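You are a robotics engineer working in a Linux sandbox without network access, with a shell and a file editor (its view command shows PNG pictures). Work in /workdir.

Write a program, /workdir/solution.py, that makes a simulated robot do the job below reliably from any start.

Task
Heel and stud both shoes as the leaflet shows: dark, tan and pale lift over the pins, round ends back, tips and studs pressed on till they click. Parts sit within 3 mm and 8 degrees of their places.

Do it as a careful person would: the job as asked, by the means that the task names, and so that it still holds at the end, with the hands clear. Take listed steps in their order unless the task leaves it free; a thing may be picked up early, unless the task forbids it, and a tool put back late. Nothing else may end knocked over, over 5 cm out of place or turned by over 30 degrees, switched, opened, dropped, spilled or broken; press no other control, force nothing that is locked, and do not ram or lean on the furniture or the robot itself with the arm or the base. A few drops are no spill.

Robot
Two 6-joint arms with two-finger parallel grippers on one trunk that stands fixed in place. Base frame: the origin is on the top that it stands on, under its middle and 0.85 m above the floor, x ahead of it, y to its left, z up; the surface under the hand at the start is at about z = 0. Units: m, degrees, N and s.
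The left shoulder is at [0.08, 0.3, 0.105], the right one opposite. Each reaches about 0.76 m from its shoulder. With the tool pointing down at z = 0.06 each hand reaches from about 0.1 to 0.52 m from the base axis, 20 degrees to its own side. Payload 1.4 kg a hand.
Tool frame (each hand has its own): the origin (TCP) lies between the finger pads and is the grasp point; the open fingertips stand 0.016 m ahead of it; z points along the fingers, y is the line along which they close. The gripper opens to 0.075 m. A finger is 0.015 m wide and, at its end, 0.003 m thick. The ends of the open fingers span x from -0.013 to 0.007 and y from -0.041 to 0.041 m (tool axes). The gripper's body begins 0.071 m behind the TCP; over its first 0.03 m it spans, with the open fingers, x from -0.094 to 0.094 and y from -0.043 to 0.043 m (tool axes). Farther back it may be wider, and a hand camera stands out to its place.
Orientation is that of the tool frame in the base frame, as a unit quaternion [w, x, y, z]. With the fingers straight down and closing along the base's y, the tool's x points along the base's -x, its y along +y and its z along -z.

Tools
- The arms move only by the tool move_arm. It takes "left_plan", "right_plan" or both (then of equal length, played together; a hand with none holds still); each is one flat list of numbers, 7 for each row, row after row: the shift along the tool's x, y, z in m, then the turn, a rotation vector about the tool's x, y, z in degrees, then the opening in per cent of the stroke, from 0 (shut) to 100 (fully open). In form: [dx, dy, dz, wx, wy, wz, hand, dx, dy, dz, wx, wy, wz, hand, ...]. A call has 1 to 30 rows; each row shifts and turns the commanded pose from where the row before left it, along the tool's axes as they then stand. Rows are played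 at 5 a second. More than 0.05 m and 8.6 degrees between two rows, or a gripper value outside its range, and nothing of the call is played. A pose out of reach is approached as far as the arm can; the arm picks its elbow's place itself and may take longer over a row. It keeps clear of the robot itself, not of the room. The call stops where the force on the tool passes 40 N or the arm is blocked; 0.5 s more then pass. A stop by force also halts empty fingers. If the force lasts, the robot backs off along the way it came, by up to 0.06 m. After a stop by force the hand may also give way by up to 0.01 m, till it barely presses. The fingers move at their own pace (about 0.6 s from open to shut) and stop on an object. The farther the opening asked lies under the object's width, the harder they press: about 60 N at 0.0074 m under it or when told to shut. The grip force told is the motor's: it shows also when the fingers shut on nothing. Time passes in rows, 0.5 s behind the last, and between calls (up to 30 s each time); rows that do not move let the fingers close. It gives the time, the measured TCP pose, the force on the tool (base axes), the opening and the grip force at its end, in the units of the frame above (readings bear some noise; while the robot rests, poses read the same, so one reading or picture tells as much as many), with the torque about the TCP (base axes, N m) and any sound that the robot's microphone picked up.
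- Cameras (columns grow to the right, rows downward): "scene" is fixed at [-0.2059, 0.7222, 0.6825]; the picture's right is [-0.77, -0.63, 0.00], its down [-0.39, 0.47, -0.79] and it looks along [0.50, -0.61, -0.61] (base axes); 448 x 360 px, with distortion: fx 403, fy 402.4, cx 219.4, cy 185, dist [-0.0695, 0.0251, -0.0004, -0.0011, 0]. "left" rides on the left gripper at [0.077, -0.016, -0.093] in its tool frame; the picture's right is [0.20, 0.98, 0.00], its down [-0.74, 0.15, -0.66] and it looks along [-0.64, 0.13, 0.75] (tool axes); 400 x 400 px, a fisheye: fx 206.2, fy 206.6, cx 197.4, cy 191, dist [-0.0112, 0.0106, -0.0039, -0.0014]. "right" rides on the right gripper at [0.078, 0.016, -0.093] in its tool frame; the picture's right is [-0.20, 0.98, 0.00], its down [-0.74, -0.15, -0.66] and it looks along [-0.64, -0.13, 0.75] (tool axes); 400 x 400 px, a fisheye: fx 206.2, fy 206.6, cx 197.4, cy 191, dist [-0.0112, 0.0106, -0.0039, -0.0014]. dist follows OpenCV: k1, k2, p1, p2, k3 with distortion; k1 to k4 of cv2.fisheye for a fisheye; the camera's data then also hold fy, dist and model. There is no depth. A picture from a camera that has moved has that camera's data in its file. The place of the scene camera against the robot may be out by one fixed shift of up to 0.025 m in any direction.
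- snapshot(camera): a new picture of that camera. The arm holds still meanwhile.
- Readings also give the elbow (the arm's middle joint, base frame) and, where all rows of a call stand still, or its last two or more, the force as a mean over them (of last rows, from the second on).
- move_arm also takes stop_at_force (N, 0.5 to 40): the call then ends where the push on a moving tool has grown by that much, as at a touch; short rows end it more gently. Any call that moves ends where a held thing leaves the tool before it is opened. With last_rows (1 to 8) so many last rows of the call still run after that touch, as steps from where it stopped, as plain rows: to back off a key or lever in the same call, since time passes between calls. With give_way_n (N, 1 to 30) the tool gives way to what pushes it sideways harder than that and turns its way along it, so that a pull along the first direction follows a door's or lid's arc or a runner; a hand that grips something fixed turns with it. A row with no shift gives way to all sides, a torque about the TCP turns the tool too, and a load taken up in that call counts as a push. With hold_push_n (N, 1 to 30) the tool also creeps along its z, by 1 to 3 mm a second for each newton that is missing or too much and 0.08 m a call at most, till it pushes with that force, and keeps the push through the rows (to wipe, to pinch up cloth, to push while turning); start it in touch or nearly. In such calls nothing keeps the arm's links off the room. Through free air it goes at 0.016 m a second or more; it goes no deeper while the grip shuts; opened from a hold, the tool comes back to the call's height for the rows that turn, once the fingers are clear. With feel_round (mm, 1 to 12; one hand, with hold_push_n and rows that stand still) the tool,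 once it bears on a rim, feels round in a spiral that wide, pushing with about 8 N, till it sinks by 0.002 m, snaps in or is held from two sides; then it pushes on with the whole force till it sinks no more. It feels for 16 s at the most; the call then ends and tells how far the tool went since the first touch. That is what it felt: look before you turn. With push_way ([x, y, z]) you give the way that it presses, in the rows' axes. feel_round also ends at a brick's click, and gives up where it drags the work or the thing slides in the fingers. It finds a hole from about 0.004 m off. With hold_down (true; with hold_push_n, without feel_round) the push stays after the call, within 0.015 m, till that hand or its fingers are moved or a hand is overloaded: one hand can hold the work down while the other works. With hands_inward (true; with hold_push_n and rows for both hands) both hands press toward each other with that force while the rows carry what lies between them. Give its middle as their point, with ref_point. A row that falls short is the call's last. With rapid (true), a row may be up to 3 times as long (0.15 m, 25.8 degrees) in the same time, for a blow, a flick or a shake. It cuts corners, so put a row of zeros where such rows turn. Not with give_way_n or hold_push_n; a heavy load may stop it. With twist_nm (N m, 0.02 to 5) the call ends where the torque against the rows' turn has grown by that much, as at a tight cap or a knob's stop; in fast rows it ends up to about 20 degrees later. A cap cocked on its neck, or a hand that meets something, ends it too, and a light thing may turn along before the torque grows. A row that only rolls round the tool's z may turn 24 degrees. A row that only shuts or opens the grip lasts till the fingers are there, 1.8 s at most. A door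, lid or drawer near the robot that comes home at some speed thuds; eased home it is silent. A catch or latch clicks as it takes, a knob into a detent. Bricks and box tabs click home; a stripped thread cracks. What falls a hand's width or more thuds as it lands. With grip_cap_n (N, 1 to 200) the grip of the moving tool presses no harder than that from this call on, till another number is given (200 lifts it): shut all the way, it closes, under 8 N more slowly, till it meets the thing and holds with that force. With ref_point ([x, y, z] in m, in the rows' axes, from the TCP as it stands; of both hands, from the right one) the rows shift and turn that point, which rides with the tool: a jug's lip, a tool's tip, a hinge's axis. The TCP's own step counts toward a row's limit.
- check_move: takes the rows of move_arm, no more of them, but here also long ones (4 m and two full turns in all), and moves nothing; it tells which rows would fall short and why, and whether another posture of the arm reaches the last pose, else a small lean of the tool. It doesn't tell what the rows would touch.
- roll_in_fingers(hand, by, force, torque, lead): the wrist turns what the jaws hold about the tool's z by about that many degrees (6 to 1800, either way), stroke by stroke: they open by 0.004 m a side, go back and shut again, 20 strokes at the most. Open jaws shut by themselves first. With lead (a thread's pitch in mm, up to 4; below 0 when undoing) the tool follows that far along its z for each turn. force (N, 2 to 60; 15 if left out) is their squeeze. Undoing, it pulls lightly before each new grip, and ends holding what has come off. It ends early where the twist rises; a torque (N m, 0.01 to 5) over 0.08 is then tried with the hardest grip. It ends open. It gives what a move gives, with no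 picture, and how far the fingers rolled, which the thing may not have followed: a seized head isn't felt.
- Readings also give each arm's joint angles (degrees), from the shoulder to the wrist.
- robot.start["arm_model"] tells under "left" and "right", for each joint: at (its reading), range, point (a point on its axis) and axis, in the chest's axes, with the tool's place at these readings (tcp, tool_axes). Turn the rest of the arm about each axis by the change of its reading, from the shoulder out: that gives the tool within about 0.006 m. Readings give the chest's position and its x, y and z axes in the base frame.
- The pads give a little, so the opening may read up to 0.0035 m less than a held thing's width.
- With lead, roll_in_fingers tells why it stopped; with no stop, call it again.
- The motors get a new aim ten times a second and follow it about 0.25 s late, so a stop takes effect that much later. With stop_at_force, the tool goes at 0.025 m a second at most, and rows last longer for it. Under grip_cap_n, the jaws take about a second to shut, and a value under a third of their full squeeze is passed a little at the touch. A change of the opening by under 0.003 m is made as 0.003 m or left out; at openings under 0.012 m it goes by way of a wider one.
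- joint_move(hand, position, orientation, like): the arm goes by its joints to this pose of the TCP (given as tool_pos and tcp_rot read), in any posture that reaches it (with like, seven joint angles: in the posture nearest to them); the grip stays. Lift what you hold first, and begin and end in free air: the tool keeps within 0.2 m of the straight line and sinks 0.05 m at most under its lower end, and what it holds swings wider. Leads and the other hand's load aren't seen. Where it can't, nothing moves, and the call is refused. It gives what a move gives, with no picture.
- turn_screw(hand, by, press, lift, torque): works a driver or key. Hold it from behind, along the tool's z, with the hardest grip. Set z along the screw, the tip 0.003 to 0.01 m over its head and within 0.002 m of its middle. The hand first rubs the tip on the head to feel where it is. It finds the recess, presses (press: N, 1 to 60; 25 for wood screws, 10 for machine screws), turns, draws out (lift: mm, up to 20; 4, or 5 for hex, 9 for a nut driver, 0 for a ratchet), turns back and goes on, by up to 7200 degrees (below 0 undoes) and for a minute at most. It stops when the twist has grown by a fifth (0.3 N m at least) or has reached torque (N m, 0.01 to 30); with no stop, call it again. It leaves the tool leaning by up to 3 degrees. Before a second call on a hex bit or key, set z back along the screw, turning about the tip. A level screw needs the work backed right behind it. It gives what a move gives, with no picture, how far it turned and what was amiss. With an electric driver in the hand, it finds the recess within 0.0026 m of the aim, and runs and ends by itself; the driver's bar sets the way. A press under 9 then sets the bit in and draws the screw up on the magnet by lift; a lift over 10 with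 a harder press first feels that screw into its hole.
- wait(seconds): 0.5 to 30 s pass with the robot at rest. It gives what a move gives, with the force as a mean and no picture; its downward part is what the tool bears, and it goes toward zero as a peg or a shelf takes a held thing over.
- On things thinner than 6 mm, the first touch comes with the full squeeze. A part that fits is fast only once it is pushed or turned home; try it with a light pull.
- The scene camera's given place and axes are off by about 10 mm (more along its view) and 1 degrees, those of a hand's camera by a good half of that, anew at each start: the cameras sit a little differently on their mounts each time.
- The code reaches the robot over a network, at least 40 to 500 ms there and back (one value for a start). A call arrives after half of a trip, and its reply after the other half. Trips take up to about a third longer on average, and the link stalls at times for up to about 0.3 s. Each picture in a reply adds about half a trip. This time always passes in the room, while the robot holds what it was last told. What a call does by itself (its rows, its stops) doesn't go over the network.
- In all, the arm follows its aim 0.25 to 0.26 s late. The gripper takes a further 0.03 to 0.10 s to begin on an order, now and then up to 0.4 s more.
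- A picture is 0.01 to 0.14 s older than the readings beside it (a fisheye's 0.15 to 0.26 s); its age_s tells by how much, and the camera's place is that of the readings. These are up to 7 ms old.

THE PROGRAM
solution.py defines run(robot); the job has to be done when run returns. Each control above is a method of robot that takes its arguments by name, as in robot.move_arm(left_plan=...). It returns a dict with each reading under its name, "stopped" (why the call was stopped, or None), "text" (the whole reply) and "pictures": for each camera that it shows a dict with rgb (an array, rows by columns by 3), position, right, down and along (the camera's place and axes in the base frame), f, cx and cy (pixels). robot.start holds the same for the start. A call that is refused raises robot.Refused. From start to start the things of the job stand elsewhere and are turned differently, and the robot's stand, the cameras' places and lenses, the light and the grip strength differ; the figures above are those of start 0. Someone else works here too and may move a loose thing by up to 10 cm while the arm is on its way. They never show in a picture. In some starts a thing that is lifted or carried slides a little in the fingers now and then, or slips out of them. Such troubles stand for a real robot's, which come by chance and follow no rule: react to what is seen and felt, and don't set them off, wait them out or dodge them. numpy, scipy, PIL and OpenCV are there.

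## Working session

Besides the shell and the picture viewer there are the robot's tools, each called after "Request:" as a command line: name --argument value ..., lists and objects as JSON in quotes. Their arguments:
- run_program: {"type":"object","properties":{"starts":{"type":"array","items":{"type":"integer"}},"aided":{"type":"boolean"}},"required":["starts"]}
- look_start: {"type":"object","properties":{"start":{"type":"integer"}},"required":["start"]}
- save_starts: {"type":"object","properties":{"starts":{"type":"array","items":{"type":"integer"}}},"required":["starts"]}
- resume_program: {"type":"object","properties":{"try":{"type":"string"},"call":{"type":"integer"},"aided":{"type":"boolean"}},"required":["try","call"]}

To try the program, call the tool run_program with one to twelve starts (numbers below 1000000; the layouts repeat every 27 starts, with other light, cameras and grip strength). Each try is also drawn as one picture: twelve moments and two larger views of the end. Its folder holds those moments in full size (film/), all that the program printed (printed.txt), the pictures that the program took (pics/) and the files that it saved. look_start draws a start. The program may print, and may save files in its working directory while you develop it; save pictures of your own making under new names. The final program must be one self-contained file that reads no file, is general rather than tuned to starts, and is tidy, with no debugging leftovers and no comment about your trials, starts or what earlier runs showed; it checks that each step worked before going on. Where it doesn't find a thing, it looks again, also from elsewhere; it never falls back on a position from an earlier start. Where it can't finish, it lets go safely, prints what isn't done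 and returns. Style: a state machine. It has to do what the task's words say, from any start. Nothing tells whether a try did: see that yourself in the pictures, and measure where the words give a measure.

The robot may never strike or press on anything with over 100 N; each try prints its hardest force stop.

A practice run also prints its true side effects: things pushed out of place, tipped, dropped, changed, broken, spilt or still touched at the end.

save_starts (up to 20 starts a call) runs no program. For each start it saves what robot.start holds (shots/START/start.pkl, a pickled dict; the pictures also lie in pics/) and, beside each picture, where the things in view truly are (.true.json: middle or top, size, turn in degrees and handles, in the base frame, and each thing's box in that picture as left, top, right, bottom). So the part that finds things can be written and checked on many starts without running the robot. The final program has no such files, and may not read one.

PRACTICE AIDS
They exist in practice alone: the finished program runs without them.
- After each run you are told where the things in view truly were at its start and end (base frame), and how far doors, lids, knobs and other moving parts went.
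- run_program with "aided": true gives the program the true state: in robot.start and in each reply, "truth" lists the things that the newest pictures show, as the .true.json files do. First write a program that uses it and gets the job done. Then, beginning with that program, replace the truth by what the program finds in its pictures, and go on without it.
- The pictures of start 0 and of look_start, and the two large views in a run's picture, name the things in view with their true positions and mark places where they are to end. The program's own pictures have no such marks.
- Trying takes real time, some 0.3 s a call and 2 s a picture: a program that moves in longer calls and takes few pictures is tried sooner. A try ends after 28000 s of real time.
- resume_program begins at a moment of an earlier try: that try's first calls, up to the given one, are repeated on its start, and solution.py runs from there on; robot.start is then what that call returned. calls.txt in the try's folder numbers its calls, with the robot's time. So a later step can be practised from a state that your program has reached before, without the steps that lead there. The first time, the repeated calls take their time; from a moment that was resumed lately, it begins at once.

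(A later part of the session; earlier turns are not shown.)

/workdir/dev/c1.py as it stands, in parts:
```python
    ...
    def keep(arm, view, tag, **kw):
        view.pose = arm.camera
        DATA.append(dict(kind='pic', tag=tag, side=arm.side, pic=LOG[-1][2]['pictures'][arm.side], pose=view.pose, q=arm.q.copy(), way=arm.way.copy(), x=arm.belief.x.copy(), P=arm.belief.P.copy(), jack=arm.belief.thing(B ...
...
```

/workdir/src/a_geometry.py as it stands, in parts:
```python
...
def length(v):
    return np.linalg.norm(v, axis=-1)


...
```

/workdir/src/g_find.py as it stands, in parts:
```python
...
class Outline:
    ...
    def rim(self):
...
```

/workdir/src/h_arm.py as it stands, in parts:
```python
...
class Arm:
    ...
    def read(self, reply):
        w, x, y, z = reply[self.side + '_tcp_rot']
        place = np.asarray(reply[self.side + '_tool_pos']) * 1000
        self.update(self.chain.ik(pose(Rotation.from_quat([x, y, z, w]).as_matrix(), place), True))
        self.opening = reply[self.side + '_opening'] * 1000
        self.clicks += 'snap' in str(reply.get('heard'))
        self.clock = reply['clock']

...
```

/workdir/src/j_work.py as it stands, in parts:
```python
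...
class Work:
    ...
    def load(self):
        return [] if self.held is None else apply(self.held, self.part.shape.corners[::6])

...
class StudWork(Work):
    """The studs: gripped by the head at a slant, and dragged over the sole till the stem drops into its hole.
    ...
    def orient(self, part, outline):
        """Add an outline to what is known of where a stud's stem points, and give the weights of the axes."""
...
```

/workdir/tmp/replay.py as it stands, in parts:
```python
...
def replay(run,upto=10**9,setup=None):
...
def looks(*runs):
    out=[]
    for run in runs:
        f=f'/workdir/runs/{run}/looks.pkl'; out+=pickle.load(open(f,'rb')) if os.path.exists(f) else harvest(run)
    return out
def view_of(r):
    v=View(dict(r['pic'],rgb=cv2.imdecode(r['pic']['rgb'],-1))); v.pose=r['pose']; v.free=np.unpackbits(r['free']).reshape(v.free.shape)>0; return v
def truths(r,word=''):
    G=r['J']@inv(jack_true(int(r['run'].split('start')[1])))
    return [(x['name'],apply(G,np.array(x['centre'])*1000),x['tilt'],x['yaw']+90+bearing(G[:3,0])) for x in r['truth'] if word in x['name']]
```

```bash
cd /workdir && cat tmp/replay.py && cat dev/hook.py && cat seq.py lg.sh tmp/ed.py mode.sh && cat tmp/sv.py
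```

```text
# job=replay(run,call): replays a recorded run with the run's own source; NS holds that source's names; setup(NS) may patch it
exec(open('/workdir/tmp/c.py').read())
import os
class End(BaseException): pass
def unstrip(r):
    r=dict(r)
    if r.get('pictures'): r['pictures']={k:dict(p,rgb=cv2.imdecode(p['rgb'],-1)) for k,p in r['pictures'].items()}
    return r
class Replay:
    class Refused(Exception): pass
    def __init__(s,run,upto): s.log=pickle.load(open(run+'/log.pkl','rb')); s.start=unstrip(s.log[0][2]); s.n=0; s.upto=upto; s.truth=s.start.get('truth') or []; s.clock=0
    def __getattr__(s,name):
        def call(**kw):
            if s.n+1>min(s.upto,len(s.log)-1): raise End()
            s.n+=1
            if s.log[s.n][0]!=name: print('diverged at',s.n,name,s.log[s.n][0]); raise End()
            r=s.log[s.n][2]
            if isinstance(r,str): raise s.Refused(r)
            s.truth=r.get('truth') or s.truth
            return unstrip(r)
        return call
def replay(run,upto=10**9,setup=None):
    global NS
    run=run if '/' in run else '/workdir/runs/'+run
    src=open(run+'/solution.py').read(); NS={'__name__':'old'}
    exec(compile(src.split('# ======== practice hook')[0],'old.py','exec'),NS)
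    if 'def SETUP' in src: exec(src[src.index('def SETUP'):],NS)
    if setup: setup(NS)
    job=NS['JOB']=NS['Job'](Replay(run,upto))
    try: NS.get('SETUP',id)(job); job.run()
    except End: pass
    except Exception as e: print('crash',repr(e))
    return job
def renew(o,memo=None):
    """Turn objects of the run's source into objects of the present one."""
    memo={} if memo is None else memo
    if id(o) in memo: return memo[id(o)]
    for k in 'DARK TAN PALE TIP STUD'.split():
        if o is NS[k]: return globals()[k]
    if isinstance(o,(list,tuple)): return type(o)(renew(x,memo) for x in o)
    if isinstance(o,Exception): return o
    if type(o).__module__=='old':
        n=memo[id(o)]=object.__new__(globals()[type(o).__name__]); n.__dict__.update({k:renew(v,memo) for k,v in o.__dict__.items()}); return n
    return o
def why(b,T,opening,but,floor=-1):
    q=b.arm.belief.joints(T)
    if q is None: return print('  unreachable')
    g=b.gaps(q,opening,but,floor=floor); c,r=Hand.balls(opening,b.arm.chain.sign); print('  q',q,'cost %.0f'%b.cost(T,opening,but,floor))
    for k in np.argsort(g)[:3]:
        if g[k]>0: break
        if k<len(c):
            p=apply(T,c[k:k+1]); print('  ball',c[k],'at',p[0],'gap %.1f'%g[k],'things %.1f'%b.distance(p,but)[0],'beside',b.ground.beside(p)[:,0])
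        else: print('  extra',k-len(c),g[k])
def map_picture(b,name='tmp/a.png',scale=1.5):
    f=b.ground.fields; im=np.zeros(f.shape[1:]+(3,),np.uint8); im[:]=(90,140,190)
    for k,c in enumerate([(230,230,230),(0,200,255),(255,120,0),(0,0,255),(200,0,200)]): im[f[k]<0]=c
    if b.ground.press is not None: im[b.ground.from_press(b.ground.points.reshape(-1,3)).reshape(f.shape[1:])<0]=(0,120,0)
    for p in b.parts: cv2.polylines(im,[b.ground.cells(apply(p.T,p.shape.rim))[:,::-1].astype(np.int32)],True,(0,0,0))
    im=im[::-1,::-1][60:400]; im=cv2.resize(im[:,30:380] if b.arm.chain.sign>0 else im[:,380:730],None,fx=scale,fy=scale,interpolation=0)
    if name: cv2.imwrite('/workdir/'+name,im)
    return im
def harvest(run):
    """Records of every look: picture call, final pose, state, held part and truth in the arm's frame."""
    recs=[]
    def setup(N):
        look=N['Arm'].look
        def close():
            if recs and 'pose' not in recs[-1]:
                r=recs[-1]; job=N['JOB']; w=job.work; v=r.pop('view'); J=w.belief.thing(Belief.JACK)
                r.update(pose=v.pose,free=np.packbits(v.free),mount=w.belief.mount(),J=J,held=w.held,tool=w.arm.tool,shape=w.part and w.part.shape.name,T=w.part and w.part.T,todo=len(job.todo),side=w.arm.side,opening=w.arm.opening)
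        def new(s,*a):
            close(); v=look(s,*a); f=sys._getframe(1); names=[]
            while f: names.append(f.f_code.co_name); f=f.f_back
            recs.append(dict(run=run,n=s.robot.n,view=v,by=names[0],state=names[names.index('run')-1],truth=s.robot.truth,pic=s.robot.log[s.robot.n][2]['pictures'][s.side])); return v
        N['Arm'].look=new
        play=N['Arm'].play
        N['Arm'].play=lambda s,*a,**k:(close(),play(s,*a,**k))[1]
    replay(run,setup=setup); recs=[r for r in recs if 'pose' in r]
    pickle.dump(recs,open(f'/workdir/runs/{run}/looks.pkl','wb')); return recs
def looks(*runs):
    out=[]
    for run in runs:
        f=f'/workdir/runs/{run}/looks.pkl'; out+=pickle.load(open(f,'rb')) if os.path.exists(f) else harvest(run)
    return out
def view_of(r):
    v=View(dict(r['pic'],rgb=cv2.imdecode(r['pic']['rgb'],-1))); v.pose=r['pose']; v.free=np.unpackbits(r['free']).reshape(v.free.shape)>0; return v
def truths(r,word=''):
    G=r['J']@inv(jack_true(int(r['run'].split('start')[1])))
    return [(x['name'],apply(G,np.array(x['centre'])*1000),x['tilt'],x['yaw']+90+bearing(G[:3,0])) for x in r['truth'] if word in x['name']]


# ======== practice hook
import pickle, time, traceback
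np.set_printoptions(precision=1, suppress=True, linewidth=220)
LOG, OUT = [], open('verbose.txt', 'w')
def note(*a): print(*a, file=OUT, flush=True)
def strip(r):
    if not isinstance(r, dict): return r
    r = dict(r)
    if r.get('pictures'): r['pictures'] = {k: dict(p, rgb=cv2.imencode('.png', np.asarray(p['rgb']))[1]) for k, p in r['pictures'].items()}
    return r
class Recorder:
    def __init__(s, robot): s.robot, s.start, s.Refused = robot, robot.start, robot.Refused; LOG.append(('start', {}, strip(robot.start))); s.truth = robot.start.get('truth') or []; s.clock = 0
    def __getattr__(s, name):
        def call(**kw):
            try: r = getattr(s.robot, name)(**kw)
            except s.robot.Refused as ex: LOG.append((name, kw, str(ex))); note('   REFUSED', name, ex); raise
            LOG.append((name, kw, strip(r))); s.truth = r.get('truth') or s.truth; s.clock = r.get('clock', s.clock)
            if r.get('stopped'): note('   STOPPED', name, r['stopped'])
            if r.get('heard'): note('   HEARD', r['heard'], 'call', len(LOG) - 1)
            return r
        return call
def wrap(cls, name, after, before=None):
    f = getattr(cls, name)
    def g(s, *a, **k):
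        pre = before(s, *a, **k) if before else None
        r = f(s, *a, **k); after(s, r, pre, *a, **k); return r
    g.__name__ = name; setattr(cls, name, g)
def hook(robot):
    TJ = [x for x in robot.truth if 'jack' in x['name']]
    J = pose(rot(UP * (TJ[0]['yaw'] + 90)), [TJ[0]['centre'][0] * 1000, TJ[0]['centre'][1] * 1000, 0]) if TJ else None
    def true(w, shape, T):
        if J is None: return ''
        G = w.belief.thing(Belief.JACK) @ inv(J); c = apply(T, shape.middle - 3.5 * UP * (shape is STUD))
        xs = [x for x in robot.truth if shape.name.split()[0] in x['name']]
        if not xs: return 'no truth'
        x = min(xs, key=lambda x: length(apply(G, np.array(x['centre']) * 1000) - c)); e = c - apply(G, np.array(x['centre']) * 1000)
        return '| err %s tilt %.0f/%d' % (e, angle(T[:3, 2], UP), x['tilt']) + ('' if shape is STUD else ' dyaw %.0f' % wrapped(bearing(T[:3, 0]) - bearing(G[:3, 0]) - x['yaw'] - 90))
    F = []
    wrap(Sighting, '__init__', lambda s, r, p, *a, **k: F.append('%.2f/%d/h%d/s%.1f' % (s.share, s.count, s.holes, s.surprise)))
    wrap(Outline, '__init__', lambda s, r, p, *a, **k: F.append('o%d' % s.agreed))
    clear = lambda *a, **k: F.clear()
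    wrap(Work, 'see_jack', lambda s, r, p, v: note('   jack', r, *F, '#%d' % (len(LOG) - 1), *([] if s.held is None else ['held at', (inv(s.target) @ s.arm.tool @ s.held)[:3, 3], true(s, s.part.shape, s.arm.tool @ s.held)])), clear)
    wrap(Work, 'find_jack', lambda s, r, p, v: note('   find_jack', r, *F, s.belief.thing(Belief.JACK)[:3, 3]), clear)
    wrap(Work, 'take_stock', lambda s, r, p, v: note('   stock #%d' % (len(LOG) - 1), *['%s(%.0f,%.0f|%.0f)x%d' % (q.shape.name[:2], *q.middle[:2], angle(q.T[:3, 2], UP) if q.shape is STUD else bearing(q.T[:3, 0]), q.seen) for q in s.bench.parts]))
    wrap(Work, 'plan', lambda s, r, p, part, thorough=True: thorough and note('   plan', part.shape.name, part.middle, ['%.0f:%.0f/%.0f' % (c, *g) for c, g in r[:3]]))
    wrap(Work, 'ways_down', lambda s, r, p, part, held: s.held is not None and note('   ways', ['%.0f:%s t%.0f' % (c, T[:3, 3], angle(S[:3, 2], UP)) for c, T, S in r[:2]]))
    for W in (HeelWork, StudWork):
        wrap(W, 'locate', lambda s, r, p, part, v: note('   locate', r, *F, '#%d' % (len(LOG) - 1), part.middle, 'off', (s.arm.tool - s.grip_pose(part, JOB.grip)[0])[:3, 3], true(s, part.shape, part.T)), clear)
        wrap(W, 'measure', lambda s, r, p, v: note('   measure', r, *F, '#%d' % (len(LOG) - 1), 'open %.1f' % s.arm.opening, s.held[:3, 3], 'slant %.0f' % StudWork.slant(s.held)), clear)
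        wrap(W, 'thread', lambda s, r, p, miss: note('   thread', r, miss, (inv(s.target) @ s.arm.tool @ s.held)[:3, 3], true(s, s.part.shape, s.arm.tool @ s.held)))
        wrap(W, 'in_place', lambda s, r, p, v: note('   in_place', r, *F, '#%d' % (len(LOG) - 1), true(s, s.part.shape, s.target)), clear)
    wrap(StudWork, 'settle', lambda s, r, p, part: note('   settle %.1f -> %.1f board %.0f' % (p, part.T[2, 3], s.bench.ground.beside(part.middle)[0])), lambda s, part: part.T[2, 3])
    wrap(Arm, 'wobble', lambda s, r, p, *a: note('   wobble', a[1:], (s.tool - p)[:3, 3]), lambda s, *a: s.tool)
    wrap(Arm, 'press', lambda s, r, p, *a: note('   press', a[1:], difference(s.tool, p), LOG[-2][2].get(s.side + '_force')), lambda s, *a: s.tool)
    for name in 'calibrate survey search choose reach rethink back_off forget close_in grasp route turn carry fit seat verify tap advance lose recover give_up'.split():
        wrap(Job, name, lambda *a: None, lambda s, name=name: note('%s t=%.0f call=%d todo=%d' % (name.upper(), robot.clock, len(LOG) - 1, len(s.todo))) or STATES.append(name))
STATES = []
def run(robot):
    global JOB
    robot = Recorder(robot); t = time.time(); hook(robot); JOB = Job(robot)
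    try: SETUP(JOB) if 'SETUP' in globals() else None; JOB.run()
    except Exception: print(traceback.format_exc()[-900:]); note(traceback.format_exc())
    finally:
        pickle.dump(LOG, open('log.pkl', 'wb'))
        print('real %.0f robot %.0f cpu %.0f' % (time.time() - t, robot.clock, time.process_time()), {k: STATES.count(k) for k in 'search rethink back_off forget grasp turn fit tap lose recover'.split() if k in STATES})
import sys,re
# one line per place: the states passed
for d in sys.argv[1:]:
    print('==',d); line=''; t0=0
    for l in open(f'runs/{d}/verbose.txt'):
        m=re.match(r'([A-Z_]+) t=(\d+) call=(\d+) todo=(\d+)',l)
        if m:
            s=m[1].lower()
            if s in('choose','close_in','route','verify','carry'): continue
            if s=='advance':
                print('%2d %3ds'%(17-int(m[4]),int(m[2])-t0),line); line=''; t0=int(m[2]); continue
            line+={'reach':'r%s'%m[3],'grasp':'g','fit':'f','seat':'s','search':'?'}.get(s,s.upper() if s in('lose','recover','forget','tap','rethink','back_off','give_up') else s)+' '
        elif 'STOPPED' in l: line+='[STOP] '
        elif 'thud' in l: line+='[thud] '
    print('   ',line[:300])
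#!/bin/bash
# lg.sh run from to : compact log between calls
awk -v a=$2 -v b=$3 '/^[A-Z_]+ t=/{split($3,c,"=");n=c[2]+0} n>=a&&n<=b' runs/$1/verbose.txt | grep -v "stock\|^CHOOSE\|^CLOSE_IN\|^ROUTE" | sed -E 's/ +/ /g; s/\[ /[/g; s/ todo=[0-9]+//; s/\(the readings.*//; s/; the commanded.*//' | cut -c1-${4:-150}
def sub(f,*pairs):
    f='/workdir/'+(f if '/' in f else [p for p in __import__('glob').glob('src/%s_*.py'%f,root_dir='/workdir')][0]); s=open(f).read()
    for a,b in zip(pairs[::2],pairs[1::2]):
        assert s.count(a)==1,(f,s.count(a),a)
        s=s.replace(a,b)
    open(f,'w').write(s)
#!/bin/bash
# mode.sh MOST_TIME layout...  : practice build; the named layouts skip to the studs
python3 - "$@" <<'P'
import sys,json
keys=[]
for n in sys.argv[2:]:
    t=json.load(open(f'/workdir/shots/{int(n)%27}/pics/000_scene.true.json'))['things']
    j=[x for x in t if 'jack' in x['name']][0]; keys.append((j['centre'][0],j['centre'][1],j['yaw']))
open('/workdir/dev/setup.py','w').write(f'''
def SETUP(job):
    Job.MOST_TIME = {sys.argv[1]}
    j = [x for x in job.arm.robot.start.get('truth') or [] if 'jack' in x['name']]
    if j and (j[0]['centre'][0], j[0]['centre'][1], j[0]['yaw']) in {keys}:
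        del job.todo[:8]
        job.work = job.studs
''')
P
/workdir/build.sh dev/hook.py dev/setup.py
# sv.py run:n ... : crops round the believed stud with rim points found
import sys
args=sys.argv[1:]
exec(open('/workdir/tmp/replay.py').read())
ims=[]; C={}
for a in args:
    run,ns=a.split(':'); R={r['n']:r for r in looks(run)}
    for n in map(int,ns.split(',')):
        r=R[n]; v=view_of(r); T=r['tool']@r['held'] if r['held'] is not None else r['T']
        c=v.pixels(T[:3,3]).round().astype(int); o=Outline(v,v.pose,T[:3,3],3)
        it=[(v.pixels(o.centre+o.rim()@o.plane),(0,255,0))]
        txt='%d o%d'%(n,o.agreed)
        if o.agreed: txt+=' t%.0f'%StudWork.TILTS[o.cost.argmin()]
        ims.append(draw(v,it,4,(c[0]-28,c[1]-28,c[0]+28,c[1]+28),txt))
sheet(ims,min(len(ims),6))
```

```bash
cd /workdir && ./lg.sh 023_start2 740 815 170 | head -70; python3 - <<'E'
import pickle,numpy as np
np.set_printoptions(precision=1,suppress=True,linewidth=200)
L=pickle.load(open('runs/023_start2/log.pkl','rb'))
for n in range(784,808):
    name,kw,r=L[n]
    if isinstance(r,dict) and 'right_tool_pos' in r: print(n,name,len(kw.get('right_plan',[]))//7,np.array(r['right_tool_pos'])*1000,np.array(r['right_joint angles']),r['right_force'],(r['stopped'] or '')[:30])
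    else: print(n,name,str(r.get('text',''))[:80] if isinstance(r,dict) else r)
E
```

```text
CARRY t=927 call=740
 measure True o15 #743 open 16.3 [0.7 -0.2 13.6] slant 31
 jack True 0.77/41/h2/s1.9 #743 held at [0.7 0.6 22.1] | err [2.4 1.1 -1.1] tilt 17/14
FIT t=933 call=743
 measure True o17 #745 open 16.7 [0.6 -0.3 13.6] slant 30
 jack True 0.81/46/h2/s1.1 #745 held at [-0.3 -0.2 10. ] | err [2.5 1.2 -1.3] tilt 15/12
 measure True o13 #749 open 16.7 [0.7 -0.4 13.5] slant 32
 jack True 0.84/47/h1/s3.0 #749 held at [-1.4 -1.6 4.7] | err [1.8 0.2 -0.7] tilt 1/1
 wobble (4, 3) [1.8 0.8 -3.2]
 measure True o18 #751 open 16.7 [0.6 -0.4 13.5] slant 31
 jack True 0.81/44/h1/s1.5 #751 held at [-0.2 -0.9 1.1] | err [2. -0.1 -0.3] tilt 2/1
 thread True (0, 0) [-0.2 -0.9 1.1] | err [2. -0.1 -0.3] tilt 2/1
SEAT t=947 call=751
 press (27,) [0.1 0.6 -0.9 0. 0.2 0.1] [3.4, 2.6, 29.4]
VERIFY t=956 call=757
 jack True 0.85/47/h1/s2.0 #758
 in_place True o36 #758 | err [2.1 1.8 -1.4] tilt 0/0
TAP t=956 call=758
 jack True 0.84/41/h1/s1.7 #761
 HEARD snap call 764
 press (30,) [-0.9 0.2 -1.9 -0.3 0.4 0.3] [4.0, 2.1, 24.3]
VERIFY t=967 call=766
 jack True 0.84/42/h1/s1.7 #767
 in_place True o36 #767 | err [2.1 0.8 -0.4] tilt 0/0
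ADVANCE t=967 call=767
SEARCH t=967 call=767
SEARCH t=972 call=770
SEARCH t=977 call=773
SEARCH t=981 call=776
SEARCH t=985 call=779
SEARCH t=989 call=782
SEARCH t=993 call=785
SEARCH t=993 call=785
REACH t=993 call=785
 plan stud [310.8 -406.1 7.7] ['113:92/5', '114:92/-15', '120:440/5']
 locate True o27 #789 [310.4 -405.6 9. ] off [-1.6 -0.7 51.9] | err [5.3 -0.6 -3.8] tilt 42/161
RETHINK t=999 call=789
REACH t=999 call=789
 plan stud [310.4 -405.6 9. ] ['5:89/-7', '6:89/-15', '13:101/-7']
 STOPPED move_arm stopped in row 8 (right hand): the force on the tool passed its limit at 40 N 
RECOVER t=1002 call=791
REACH t=1004 call=793
 plan stud [310.4 -405.6 9. ] ['23:89/-15', '29:77/-15', '30:101/-15']
 STOPPED move_arm stopped in row 5 (right hand): the force on the tool passed its limit at 40 N 
RECOVER t=1007 call=795
REACH t=1009 call=797
 plan stud [310.4 -405.6 9. ] ['43:101/-7']
 STOPPED move_arm stopped in row 5 (right hand): the force on the tool passed its limit at 40 N 
RECOVER t=1011 call=799
REACH t=1014 call=801
 plan stud [310.4 -405.6 9. ] ['53:77/-15', '57:89/-30']
 STOPPED move_arm stopped in row 4 (right hand): the force on the tool passed its limit at 40 N 
RECOVER t=1016 call=803
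REACH t=1018 call=805
 plan stud [310.4 -405.6 9. ] ['60:-79/35', '61:89/-30', '63:65/5']
 locate True o25 #809 [310.1 -404.5 7. ] off [-0.1 -1.2 56.4] | err [5. 2.8 0.3] tilt 180/161
RETHINK t=1026 call=809
REACH t=1026 call=809
 plan stud [506. -199.3 9. ] ['352:87/5']
 locate False o0 #813 [506. -199.3 9. ] off [-1.2 -1.3 52.9] | err [172.7 -147.7 -128.1] tilt 90/0
FORGET t=1034 call=813
SEARCH t=1034 call=813
784 joint_move 0 [ 409.8 -199.6  176.9] [ 17.4  20.1   0.   68.   79.6  88.5 -17.4] [-3.5, -1.8, -1.9] 
785 snapshot taken
786 check_move every row is in reach
787 move_arm 10 [ 312.3 -419.3   79.6] [ -17.5   -1.5    0.   116.3   64.1   88.4 -104.4] [4.4, -0.3, 1.8] 
788 joint_move 0 [ 312.2 -420.3   78.9] [ -17.7   -1.5    0.   116.5   63.8   88.4 -104.7] [2.6, -0.5, 1.7] 
789 snapshot taken
790 check_move every row is in reach
791 move_arm 17 [ 358.8 -414.5  215.9] [-18.5   4.7   0.   78.2  87.6  79.8 -92.2] [-1.2, 0.8, -0.6] stopped in row 8 (right hand):
792 move_arm 4 [ 314.3 -427.1  167.9] [ -17.7   -1.2    0.    96.2   84.2   90.7 -107.9] [6.9, -1.1, 4.2] 
793 joint_move 0 [ 312.8 -419.5  165.8] [ -17.5   -1.2    0.    96.3   84.5   88.5 -104.7] [-3.6, 1.2, -2.7] 
794 check_move every row is in reach
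795 move_arm 15 [ 357.8 -415.8  214. ] [-18.4   4.8   0.   78.6  87.6  80.4 -92.5] [1.4, -0.3, 1.9] stopped in row 5 (right hand):
796 move_arm 5 [ 313.2 -426.8  144.4] [ -17.9   -2.9    0.   103.2   77.9   90.4 -108.8] [5.9, -1.2, 2.8] 
797 joint_move 0 [ 312.1 -420.2  142.7] [ -17.5   -2.9    0.   103.3   78.    88.7 -104.6] [0.3, -0.7, 0.1] 
798 check_move every row is in reach
799 move_arm 14 [ 357.1 -416.6  217.8] [-18.3   4.4   0.   78.2  87.6  81.1 -92. ] [3.3, 0.1, 2.1] stopped in row 5 (right hand):
800 move_arm 4 [ 313.2 -428.2  173.6] [ -18.2   -1.7    0.    95.3   85.    90.4 -108.8] [5.4, -1.6, 4.4] 
801 joint_move 0 [ 312.1 -420.   171.9] [ -17.6   -1.8    0.    95.5   85.    88.5 -104.6] [-1.9, -0.8, -2.2] 
802 check_move every row is in reach
803 move_arm 14 [ 357.3 -417.1  214.7] [-18.2   4.8   0.   78.4  87.6  81.3 -92.1] [-0.8, 0.5, 0.9] stopped in row 4 (right hand):
804 move_arm 5 [ 314.1 -428.2  114.8] [ -18.2   -3.3    0.   110.3   70.7   90.4 -110.4] [5.2, -1.3, 1.6] 
805 joint_move 0 [ 311.1 -419.9  112.9] [ -17.6   -3.1    0.   110.3   71.2   88.5 -105.2] [-4.7, 0.0, -3.5] 
806 check_move every row is in reach
807 move_arm 26 [ 321.1 -413.9   85.6] [-10.6 -10.    0.  125.9  46.  125.7  68.5] [1.7, -2.3, 1.2] 
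```

```bash
cd /workdir && cat tmp/c.py | head -40; ls runs | grep -E "^02[0-9]" | tr '\n' ' '; ls runs/02[123]*/looks.pkl | wc -l; python3 seq.py 023_start{2,7,8,9,10,11,12,14} | grep -E "==|LOSE|thud" | cut -c1-170
```

```text
import sys,pickle,json,glob,time
for f in sorted(glob.glob('/workdir/src/*.py')): exec(compile(open(f).read(),f,'exec'))
np.set_printoptions(precision=2,suppress=True,linewidth=190)
def pics(run): return [e for e in pickle.load(open(run+'/log.pkl','rb')) if e['kind']=='pic']
def draw(v,items,s=2,crop=(0,0,400,250),text=''):
    x0,y0,x1,y1=crop; im=cv2.resize(np.clip(v.colour[y0:y1,x0:x1,::-1],0,255).astype(np.uint8),None,fx=s,fy=s,interpolation=cv2.INTER_CUBIC)
    for px,c in items:
        for p in px: cv2.circle(im,tuple(((p-[x0,y0]+.5)*s-.5).round().astype(int).tolist()),0 if s<3 else 1,c,-1)
    cv2.putText(im,text,(2,11),0,.4,(0,255,255),1); return im
def sheet(ims,cols,name='tmp/a.png'):
    ims=list(ims)
    while len(ims)%cols: ims.append(ims[0]*0)
    cv2.imwrite('/workdir/'+name,np.vstack([np.hstack(ims[i:i+cols]) for i in range(0,len(ims),cols)]))
def jack_true(st):
    TJ=[x for x in json.load(open(f'/workdir/shots/{st%27}/pics/000_scene.true.json'))['things'] if 'jack' in x['name']][0]
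    return pose(rot(UP*(TJ['yaw']+90)),[TJ['centre'][0]*1000,TJ['centre'][1]*1000,0])
def view_of(e):
    v=View(e['pic']); v.pose=e['pose']; ch=Chain(e['side']); M=ch.camera@moved(pose(),e['x'][Belief.MOUNT])
    for f in Hand.fingers(e['opening']): v.free&=~v.cover(apply(inv(M),f),2)
    return v
020_start0 020_start24 021_start0 021_start1 021_start2 021_start24 021_start3 021_start4 021_start5 021_start6 022_start4 022_start6 023_start10 023_start11 023_start12 023_start14 023_start2 023_start7 023_start8 023_start9 18
== 023_start2
== 023_start7
== 023_start8
== 023_start9
== 023_start10
== 023_start11
 8 120s r314 g [STOP] RECOVER LOSE survey r343 g turn r366 g f s 
== 023_start12
== 023_start14
 5 441s r118 g turn r137 g [STOP] RECOVER LOSE survey r168 g f f f f f f f f turn r280 g f f f f f f f f turn r377 g f s 
```

```bash
cd /workdir && cat > tmp/t_orient.py <<'E'
# benchmark of the orientation evidence of loose studs
exec(open('/workdir/tmp/replay.py').read())
import os
def data():
    f='/workdir/tmp/orient.pkl'
    if os.path.exists(f): return pickle.load(open(f,'rb'))
    out=[]
    for d in sorted(glob.glob('/workdir/runs/02[1-9]*/looks.pkl')):
        for r in pickle.load(open(d,'rb')):
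            if r['side']=='right' and r['state'] in('reach','close_in','turn') and r['held'] is None and r['T'] is not None:
                t=truths(r,'stud')
                if not t: continue
                x=min(t,key=lambda x:length(x[1]-r['T'][:3,3]))
                if length(x[1]-r['T'][:3,3])<14: out.append(dict(r,tilt=x[2],true=x[1],truth=None))
    pickle.dump(out,open(f,'wb')); return out
D=data()
def bench(O=Outline,step=1):
    rows=[]
    for r in D[::step]:
        v=view_of(r); o=O(v,v.pose,r['T'][:3,3],7)
        if not o.agreed: rows.append((r['n'],0,0,0,r['tilt'],0,0,0,0)); continue
        c=o.cost+StudWork.ODDNESS*(abs(StudWork.RESTS-r['tilt']).min()<5); right=np.abs(StudWork.TILTS-r['tilt'])<9
        k=c.argmin(); rim=o.rim()
        rows.append((r['n'],o.agreed,c[right].min()-c.min(),StudWork.TILTS[k],r['tilt'],len(rim),c.min(),length(o.eye-o.centre),np.min(c[np.abs(StudWork.TILTS-r['tilt'])>25])-c[right].min()))
    return np.array(rows)
def table(A):
    for lo,hi in((0,1),(1,15),(15,20),(20,24),(24,28),(28,32),(32,37)):
        m=(A[:,1]>=lo)&(A[:,1]<hi); g=A[m,2]; wrong=np.abs(A[m,3]-A[m,4])>15
        if m.any(): print('agreed %2d-%2d n=%3d wrong %3d  gap>4 %d  >8 %d  median margin %.1f'%(lo,hi-1,m.sum(),wrong.sum(),(g>4).sum(),(g>8).sum(),np.median(A[m,8])))
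if __name__=='__main__':
    print(len(D)); t=time.time(); A=bench(); table(A); print(time.time()-t)
    for r,a in zip(D,A):
        if abs(a[3]-a[4])>15 and a[1]>=15: print(r['run'],r['state'],a.round(0))
E
python3 tmp/t_orient.py | tail -70
```

```text
agreed 24-27 n= 28 wrong   3  gap>4 1  >8 1  median margin 3.0
agreed 28-31 n=139 wrong   5  gap>4 5  >8 3  median margin 6.8
agreed 32-36 n=479 wrong  43  gap>4 12  >8 5  median margin 6.4
107.74804425239563
021_start0 reach [217.  32.   5.  89.   0.  36.  19. 175.  -5.]
021_start0 close_in [219.  33.   3.  16.   0.  36.  26. 147.  -2.]
021_start0 close_in [221.  33.   5. 121.   0.  36.  23. 136.  -5.]
021_start0 close_in [393.  36.   4.  93.  41.  36.  10. 151.  -4.]
021_start1 close_in [143.  36.   1.  88.  41.  36.   7. 156.  -1.]
021_start1 close_in [203.  36.   0.   5.  41.  36.  10. 155.  -0.]
021_start1 turn [216.  36.   0.   4.  41.  36.   8. 163.  -0.]
021_start3 close_in [346.  36.   2.  91.  41.  36.  10. 136.  -2.]
021_start6 close_in [246.  32.   0.  39.  90.  36.  24. 139.  -0.]
021_start6 close_in [269.  36.   2.  87.  41.  36.  11. 156.  -2.]
021_start6 close_in [310.  27.   1. 109.  90.  34.  36. 152.   3.]
022_start4 reach [414.  35.   0.  89.  41.  36.  14. 164.  -0.]
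022_start4 close_in [478.  36.   1. 117.  41.  36.  14. 117.  -1.]
022_start6 reach [ 84.  32.   1.  89.   0.  35.  17. 162.  -1.]
022_start6 close_in [203.  36.   3.  92.  41.  36.   9. 139.  -3.]
022_start6 close_in [205.  36.   5.  92.  41.  36.  10. 139.  -5.]
022_start6 close_in [207.  36.   6.  92.  41.  36.   9. 141.  -6.]
022_start6 close_in [236.  36.   1.  93.  41.  36.   9. 138.  -1.]
022_start6 close_in [315.  36.   0.  94.  41.  36.  10. 138.  -0.]
022_start6 close_in [346.  36.   0.  92.  41.  36.  12. 137.  -0.]
023_start10 close_in [492.  32.   1.  90.  41.  35.  16. 124.  -1.]
023_start10 close_in [598.  36.   0.  89.  41.  36.   7. 141.  -0.]
023_start10 close_in [656.  19.   2.  31. 152.  24.  20. 127.  -2.]
023_start10 close_in [719.  36.   0.  86.  41.  36.  11. 141.  -0.]
023_start10 close_in [721.  34.   1.  93.  41.  36.  16. 123.  -1.]
023_start10 close_in [723.  36.   2.  93.  41.  36.  10. 124.  -2.]
023_start11 turn [631.  36.   1.  86.  41.  36.  12. 168.  -1.]
023_start11 close_in [639.  36.   0.  97.  41.  36.  13. 142.  -0.]
023_start11 close_in [641.  36.   1.  97.  41.  36.  13. 141.  -1.]
023_start11 close_in [666.  32.   1.  89.  41.  36.  15. 158.  -1.]
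023_start11 close_in [767.  17.   8.   0.  90.  33.  50. 136.  -8.]
023_start11 close_in [780.  21.   7.  42.  90.  35.  58. 138.  -7.]
023_start11 close_in [793.  19.   6.   0.  90.  36.  54. 139.  -6.]
023_start11 turn [838.  33.   0. 125.  41.  36.  21. 162.  -0.]
023_start11 close_in [844.  36.   5.  90.  41.  36.   9. 154.  -5.]
023_start11 close_in [846.  36.   0.  97.  41.  36.  12. 139.  -0.]
023_start11 close_in [848.  36.   1.  97.  41.  36.  12. 140.  -1.]
023_start12 close_in [423.  30.  48.  22.   0.  35.  26. 119. -48.]
023_start12 close_in [430.  21.   6.  33.   0.  29.  34. 121.  -6.]
023_start12 close_in [499.  36.   0.  89.  41.  36.   9. 134.  -0.]
023_start12 reach [527.  28.   1.  46.   0.  36.  36. 145.  -1.]
023_start12 close_in [556.  32.  41. 158.   0.  36.  30. 117. -41.]
023_start12 close_in [567.  29.  18.  42.   0.  36.  33. 124. -18.]
023_start12 close_in [569.  16.  13.  90.   0.  26.  29. 116. -13.]
023_start12 close_in [582.  33.  50.  22.   0.  36.  27. 117. -50.]
023_start12 close_in [589.  16.  27.  88.   0.  24.  27. 118. -27.]
023_start12 close_in [604.  33.  52.  22.   0.  36.  23. 118. -50.]
023_start12 close_in [615.  22.   8. 152.   0.  26.  24. 122.  -8.]
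023_start12 close_in [732.  36.   1.  94.  41.  36.  10. 116.  -1.]
023_start12 close_in [769.  31.   8.  45.   0.  36.  30. 123.  -8.]
023_start12 close_in [771.  23.  18.  22.   0.  27.  26. 116. -18.]
023_start14 close_in [610.  27.   1.  84.   0.  33.  28. 129.  -1.]
023_start14 reach [759.  22.   1.  91.   0.  28.  23. 151.  -1.]
023_start14 close_in [761.  16.   7.  91.   0.  29.  38. 127.  -7.]
023_start14 close_in [818.  36.   2.  90.  41.  36.   9. 139.  -2.]
023_start14 reach [872.  20.   0.  73.   0.  30.  43. 148.  -0.]
023_start2 turn [523.  36.   1.  89.  41.  36.  10. 133.  -1.]
023_start2 close_in [630.  36.   0.  89.  41.  36.   8. 137.  -0.]
023_start2 close_in [733.  36.   0.  95.  41.  36.  10. 122.  -0.]
023_start2 reach [789.  27.  30.  66. 161.  36.  27. 166. -30.]
023_start7 close_in [388.  28.   2.  84.   0.  32.  24. 137.  -2.]
023_start7 close_in [671.  16.   1. 105.  90.  36.  56. 130.   0.]
023_start7 close_in [688.  16.   3.  62.  90.  36.  56. 129.  -3.]
023_start7 close_in [704.  17.   0. 107.  90.  36.  57. 130.   1.]
023_start8 close_in [564.  36.   5.  92.  41.  36.   8. 142.  -5.]
023_start8 close_in [790.  36.   5.  91.  41.  36.   8. 140.  -5.]
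```

```bash
cd /workdir && python3 tmp/sv.py 023_start12:423,556,567,582,604,769 023_start2:789,809 023_start7:671,688 023_start11:767,780
```

```text
Traceback (most recent call last):
  File "/workdir/tmp/sv.py", line 14, in <module>
    ims.append(draw(v,it,4,(c[0]-28,c[1]-28,c[0]+28,c[1]+28),txt))
               ~~~~^^^^^^^^^^^^^^^^^^^^^^^^^^^^^^^^^^^^^^^^^^^^^^
  File "<string>", line 6, in draw
cv2.error: OpenCV(4.12.0) /io/opencv/modules/imgproc/src/resize.cpp:4208: error: (-215:Assertion failed) !ssize.empty() in function 'resize'
```

```bash
cd /workdir && sed -i 's/c=v.pixels(T\[:3,3\]).round().astype(int);/c=np.clip(v.pixels(T[:3,3]).round().astype(int),28,371);/' tmp/sv.py && python3 tmp/sv.py 023_start12:423,556,567,582,604,769 023_start2:789,809 023_start7:671,688 023_start11:767,780
```

```text
(no output)
```

View /workdir/tmp/a.png

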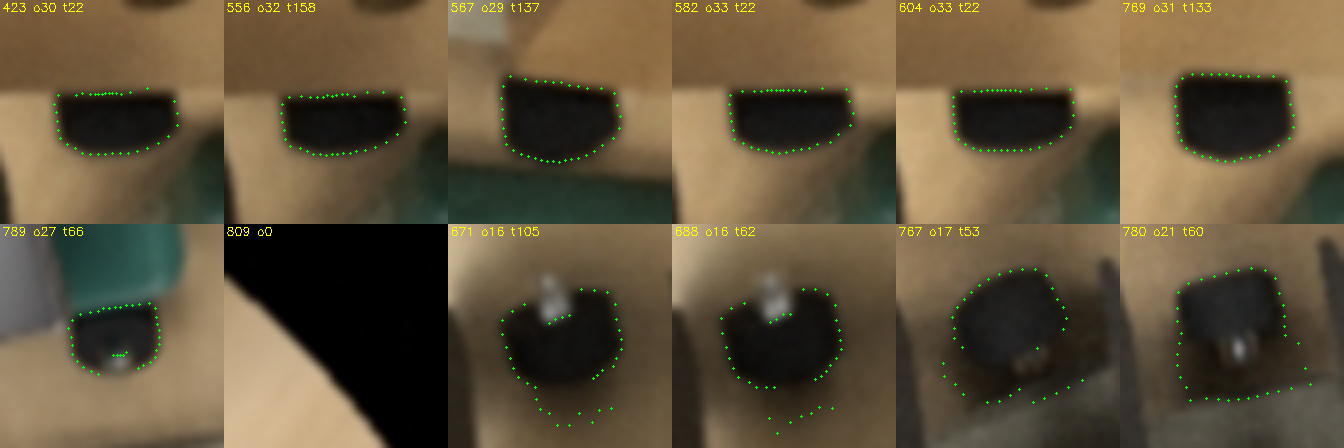

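```bash
cd /workdir && cat > tmp/t_o2.py <<'E'
import sys
args=sys.argv[1:]
__name__='x'; exec(open('/workdir/tmp/t_orient.py').read())
def variant(c,cap,off,least):
    class O(Outline):
        def rim(self):
            radii = np.arange(0.5, 15, 0.25)
            shade = self.shade(self.SPOKES[:, None] * radii[:, None])
            outer,inner=shade[:, 11:],shade[:, 5:-6]
            step = np.nan_to_num((outer - inner) * (shade[:, :-11] < 0.55))
            worth = np.nan_to_num(step/(inner+c))
            radii = radii[8:-3]
            peak = (step >= np.roll(step, 1, 1)) & (step >= np.roll(step, -1, 1))
            i, k = np.arange(len(step)), np.clip((np.minimum(worth, cap) * (radii + off) * peak).argmax(1), 1, len(radii) - 2)
            a, b, d = step[i, k - 1], step[i, k], step[i, k + 1]
            found = (b > least) & (a > 0) & (d > 0) & peak[i, k]
            return (self.SPOKES * (radii[k] + 0.125 * (a - d) / np.minimum(a - 2 * b + d, -1e-6))[:, None])[found]
    return O
if not os.path.exists('/workdir/tmp/A0.npy'): np.save('/workdir/tmp/A0.npy',bench())
A0=np.load('/workdir/tmp/A0.npy'); keep=(A0[:,1]<30)&(A0[:,1]>0); keep[::8]=True
D=[r for r,k in zip(D,keep) if k]; A0=A0[keep]
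def summ(A,t): print(t,'n',len(A),'mean agreed %.1f'%A[:,1].mean(),'<24:',(A[:,1]<24).sum(),'wrong',(np.abs(A[:,3]-A[:,4])>15).sum(),'gap>4',(A[:,2]>4).sum(),flush=True)
summ(A0,'old')
for v in eval(args[0]): summ(bench(variant(*v)),v)
E
python3 tmp/t_o2.py "[(.1,.8,4,.08),(0,1,4,.06),(0,1,12,.06),(0,.6,4,.06),(-.05,1.2,12,.05)]"
```

```text
old n 190 mean agreed 28.4 <24: 40 wrong 27 gap>4 14
(0.1, 0.8, 4, 0.08) n 190 mean agreed 30.1 <24: 22 wrong 22 gap>4 15
(0, 1, 4, 0.06) n 190 mean agreed 30.4 <24: 19 wrong 23 gap>4 16
(0, 1, 12, 0.06) n 190 mean agreed 30.6 <24: 18 wrong 20 gap>4 13
(0, 0.6, 4, 0.06) n 190 mean agreed 30.1 <24: 20 wrong 26 gap>4 16
(-0.05, 1.2, 12, 0.05) n 190 mean agreed 30.8 <24: 15 wrong 21 gap>4 13
```

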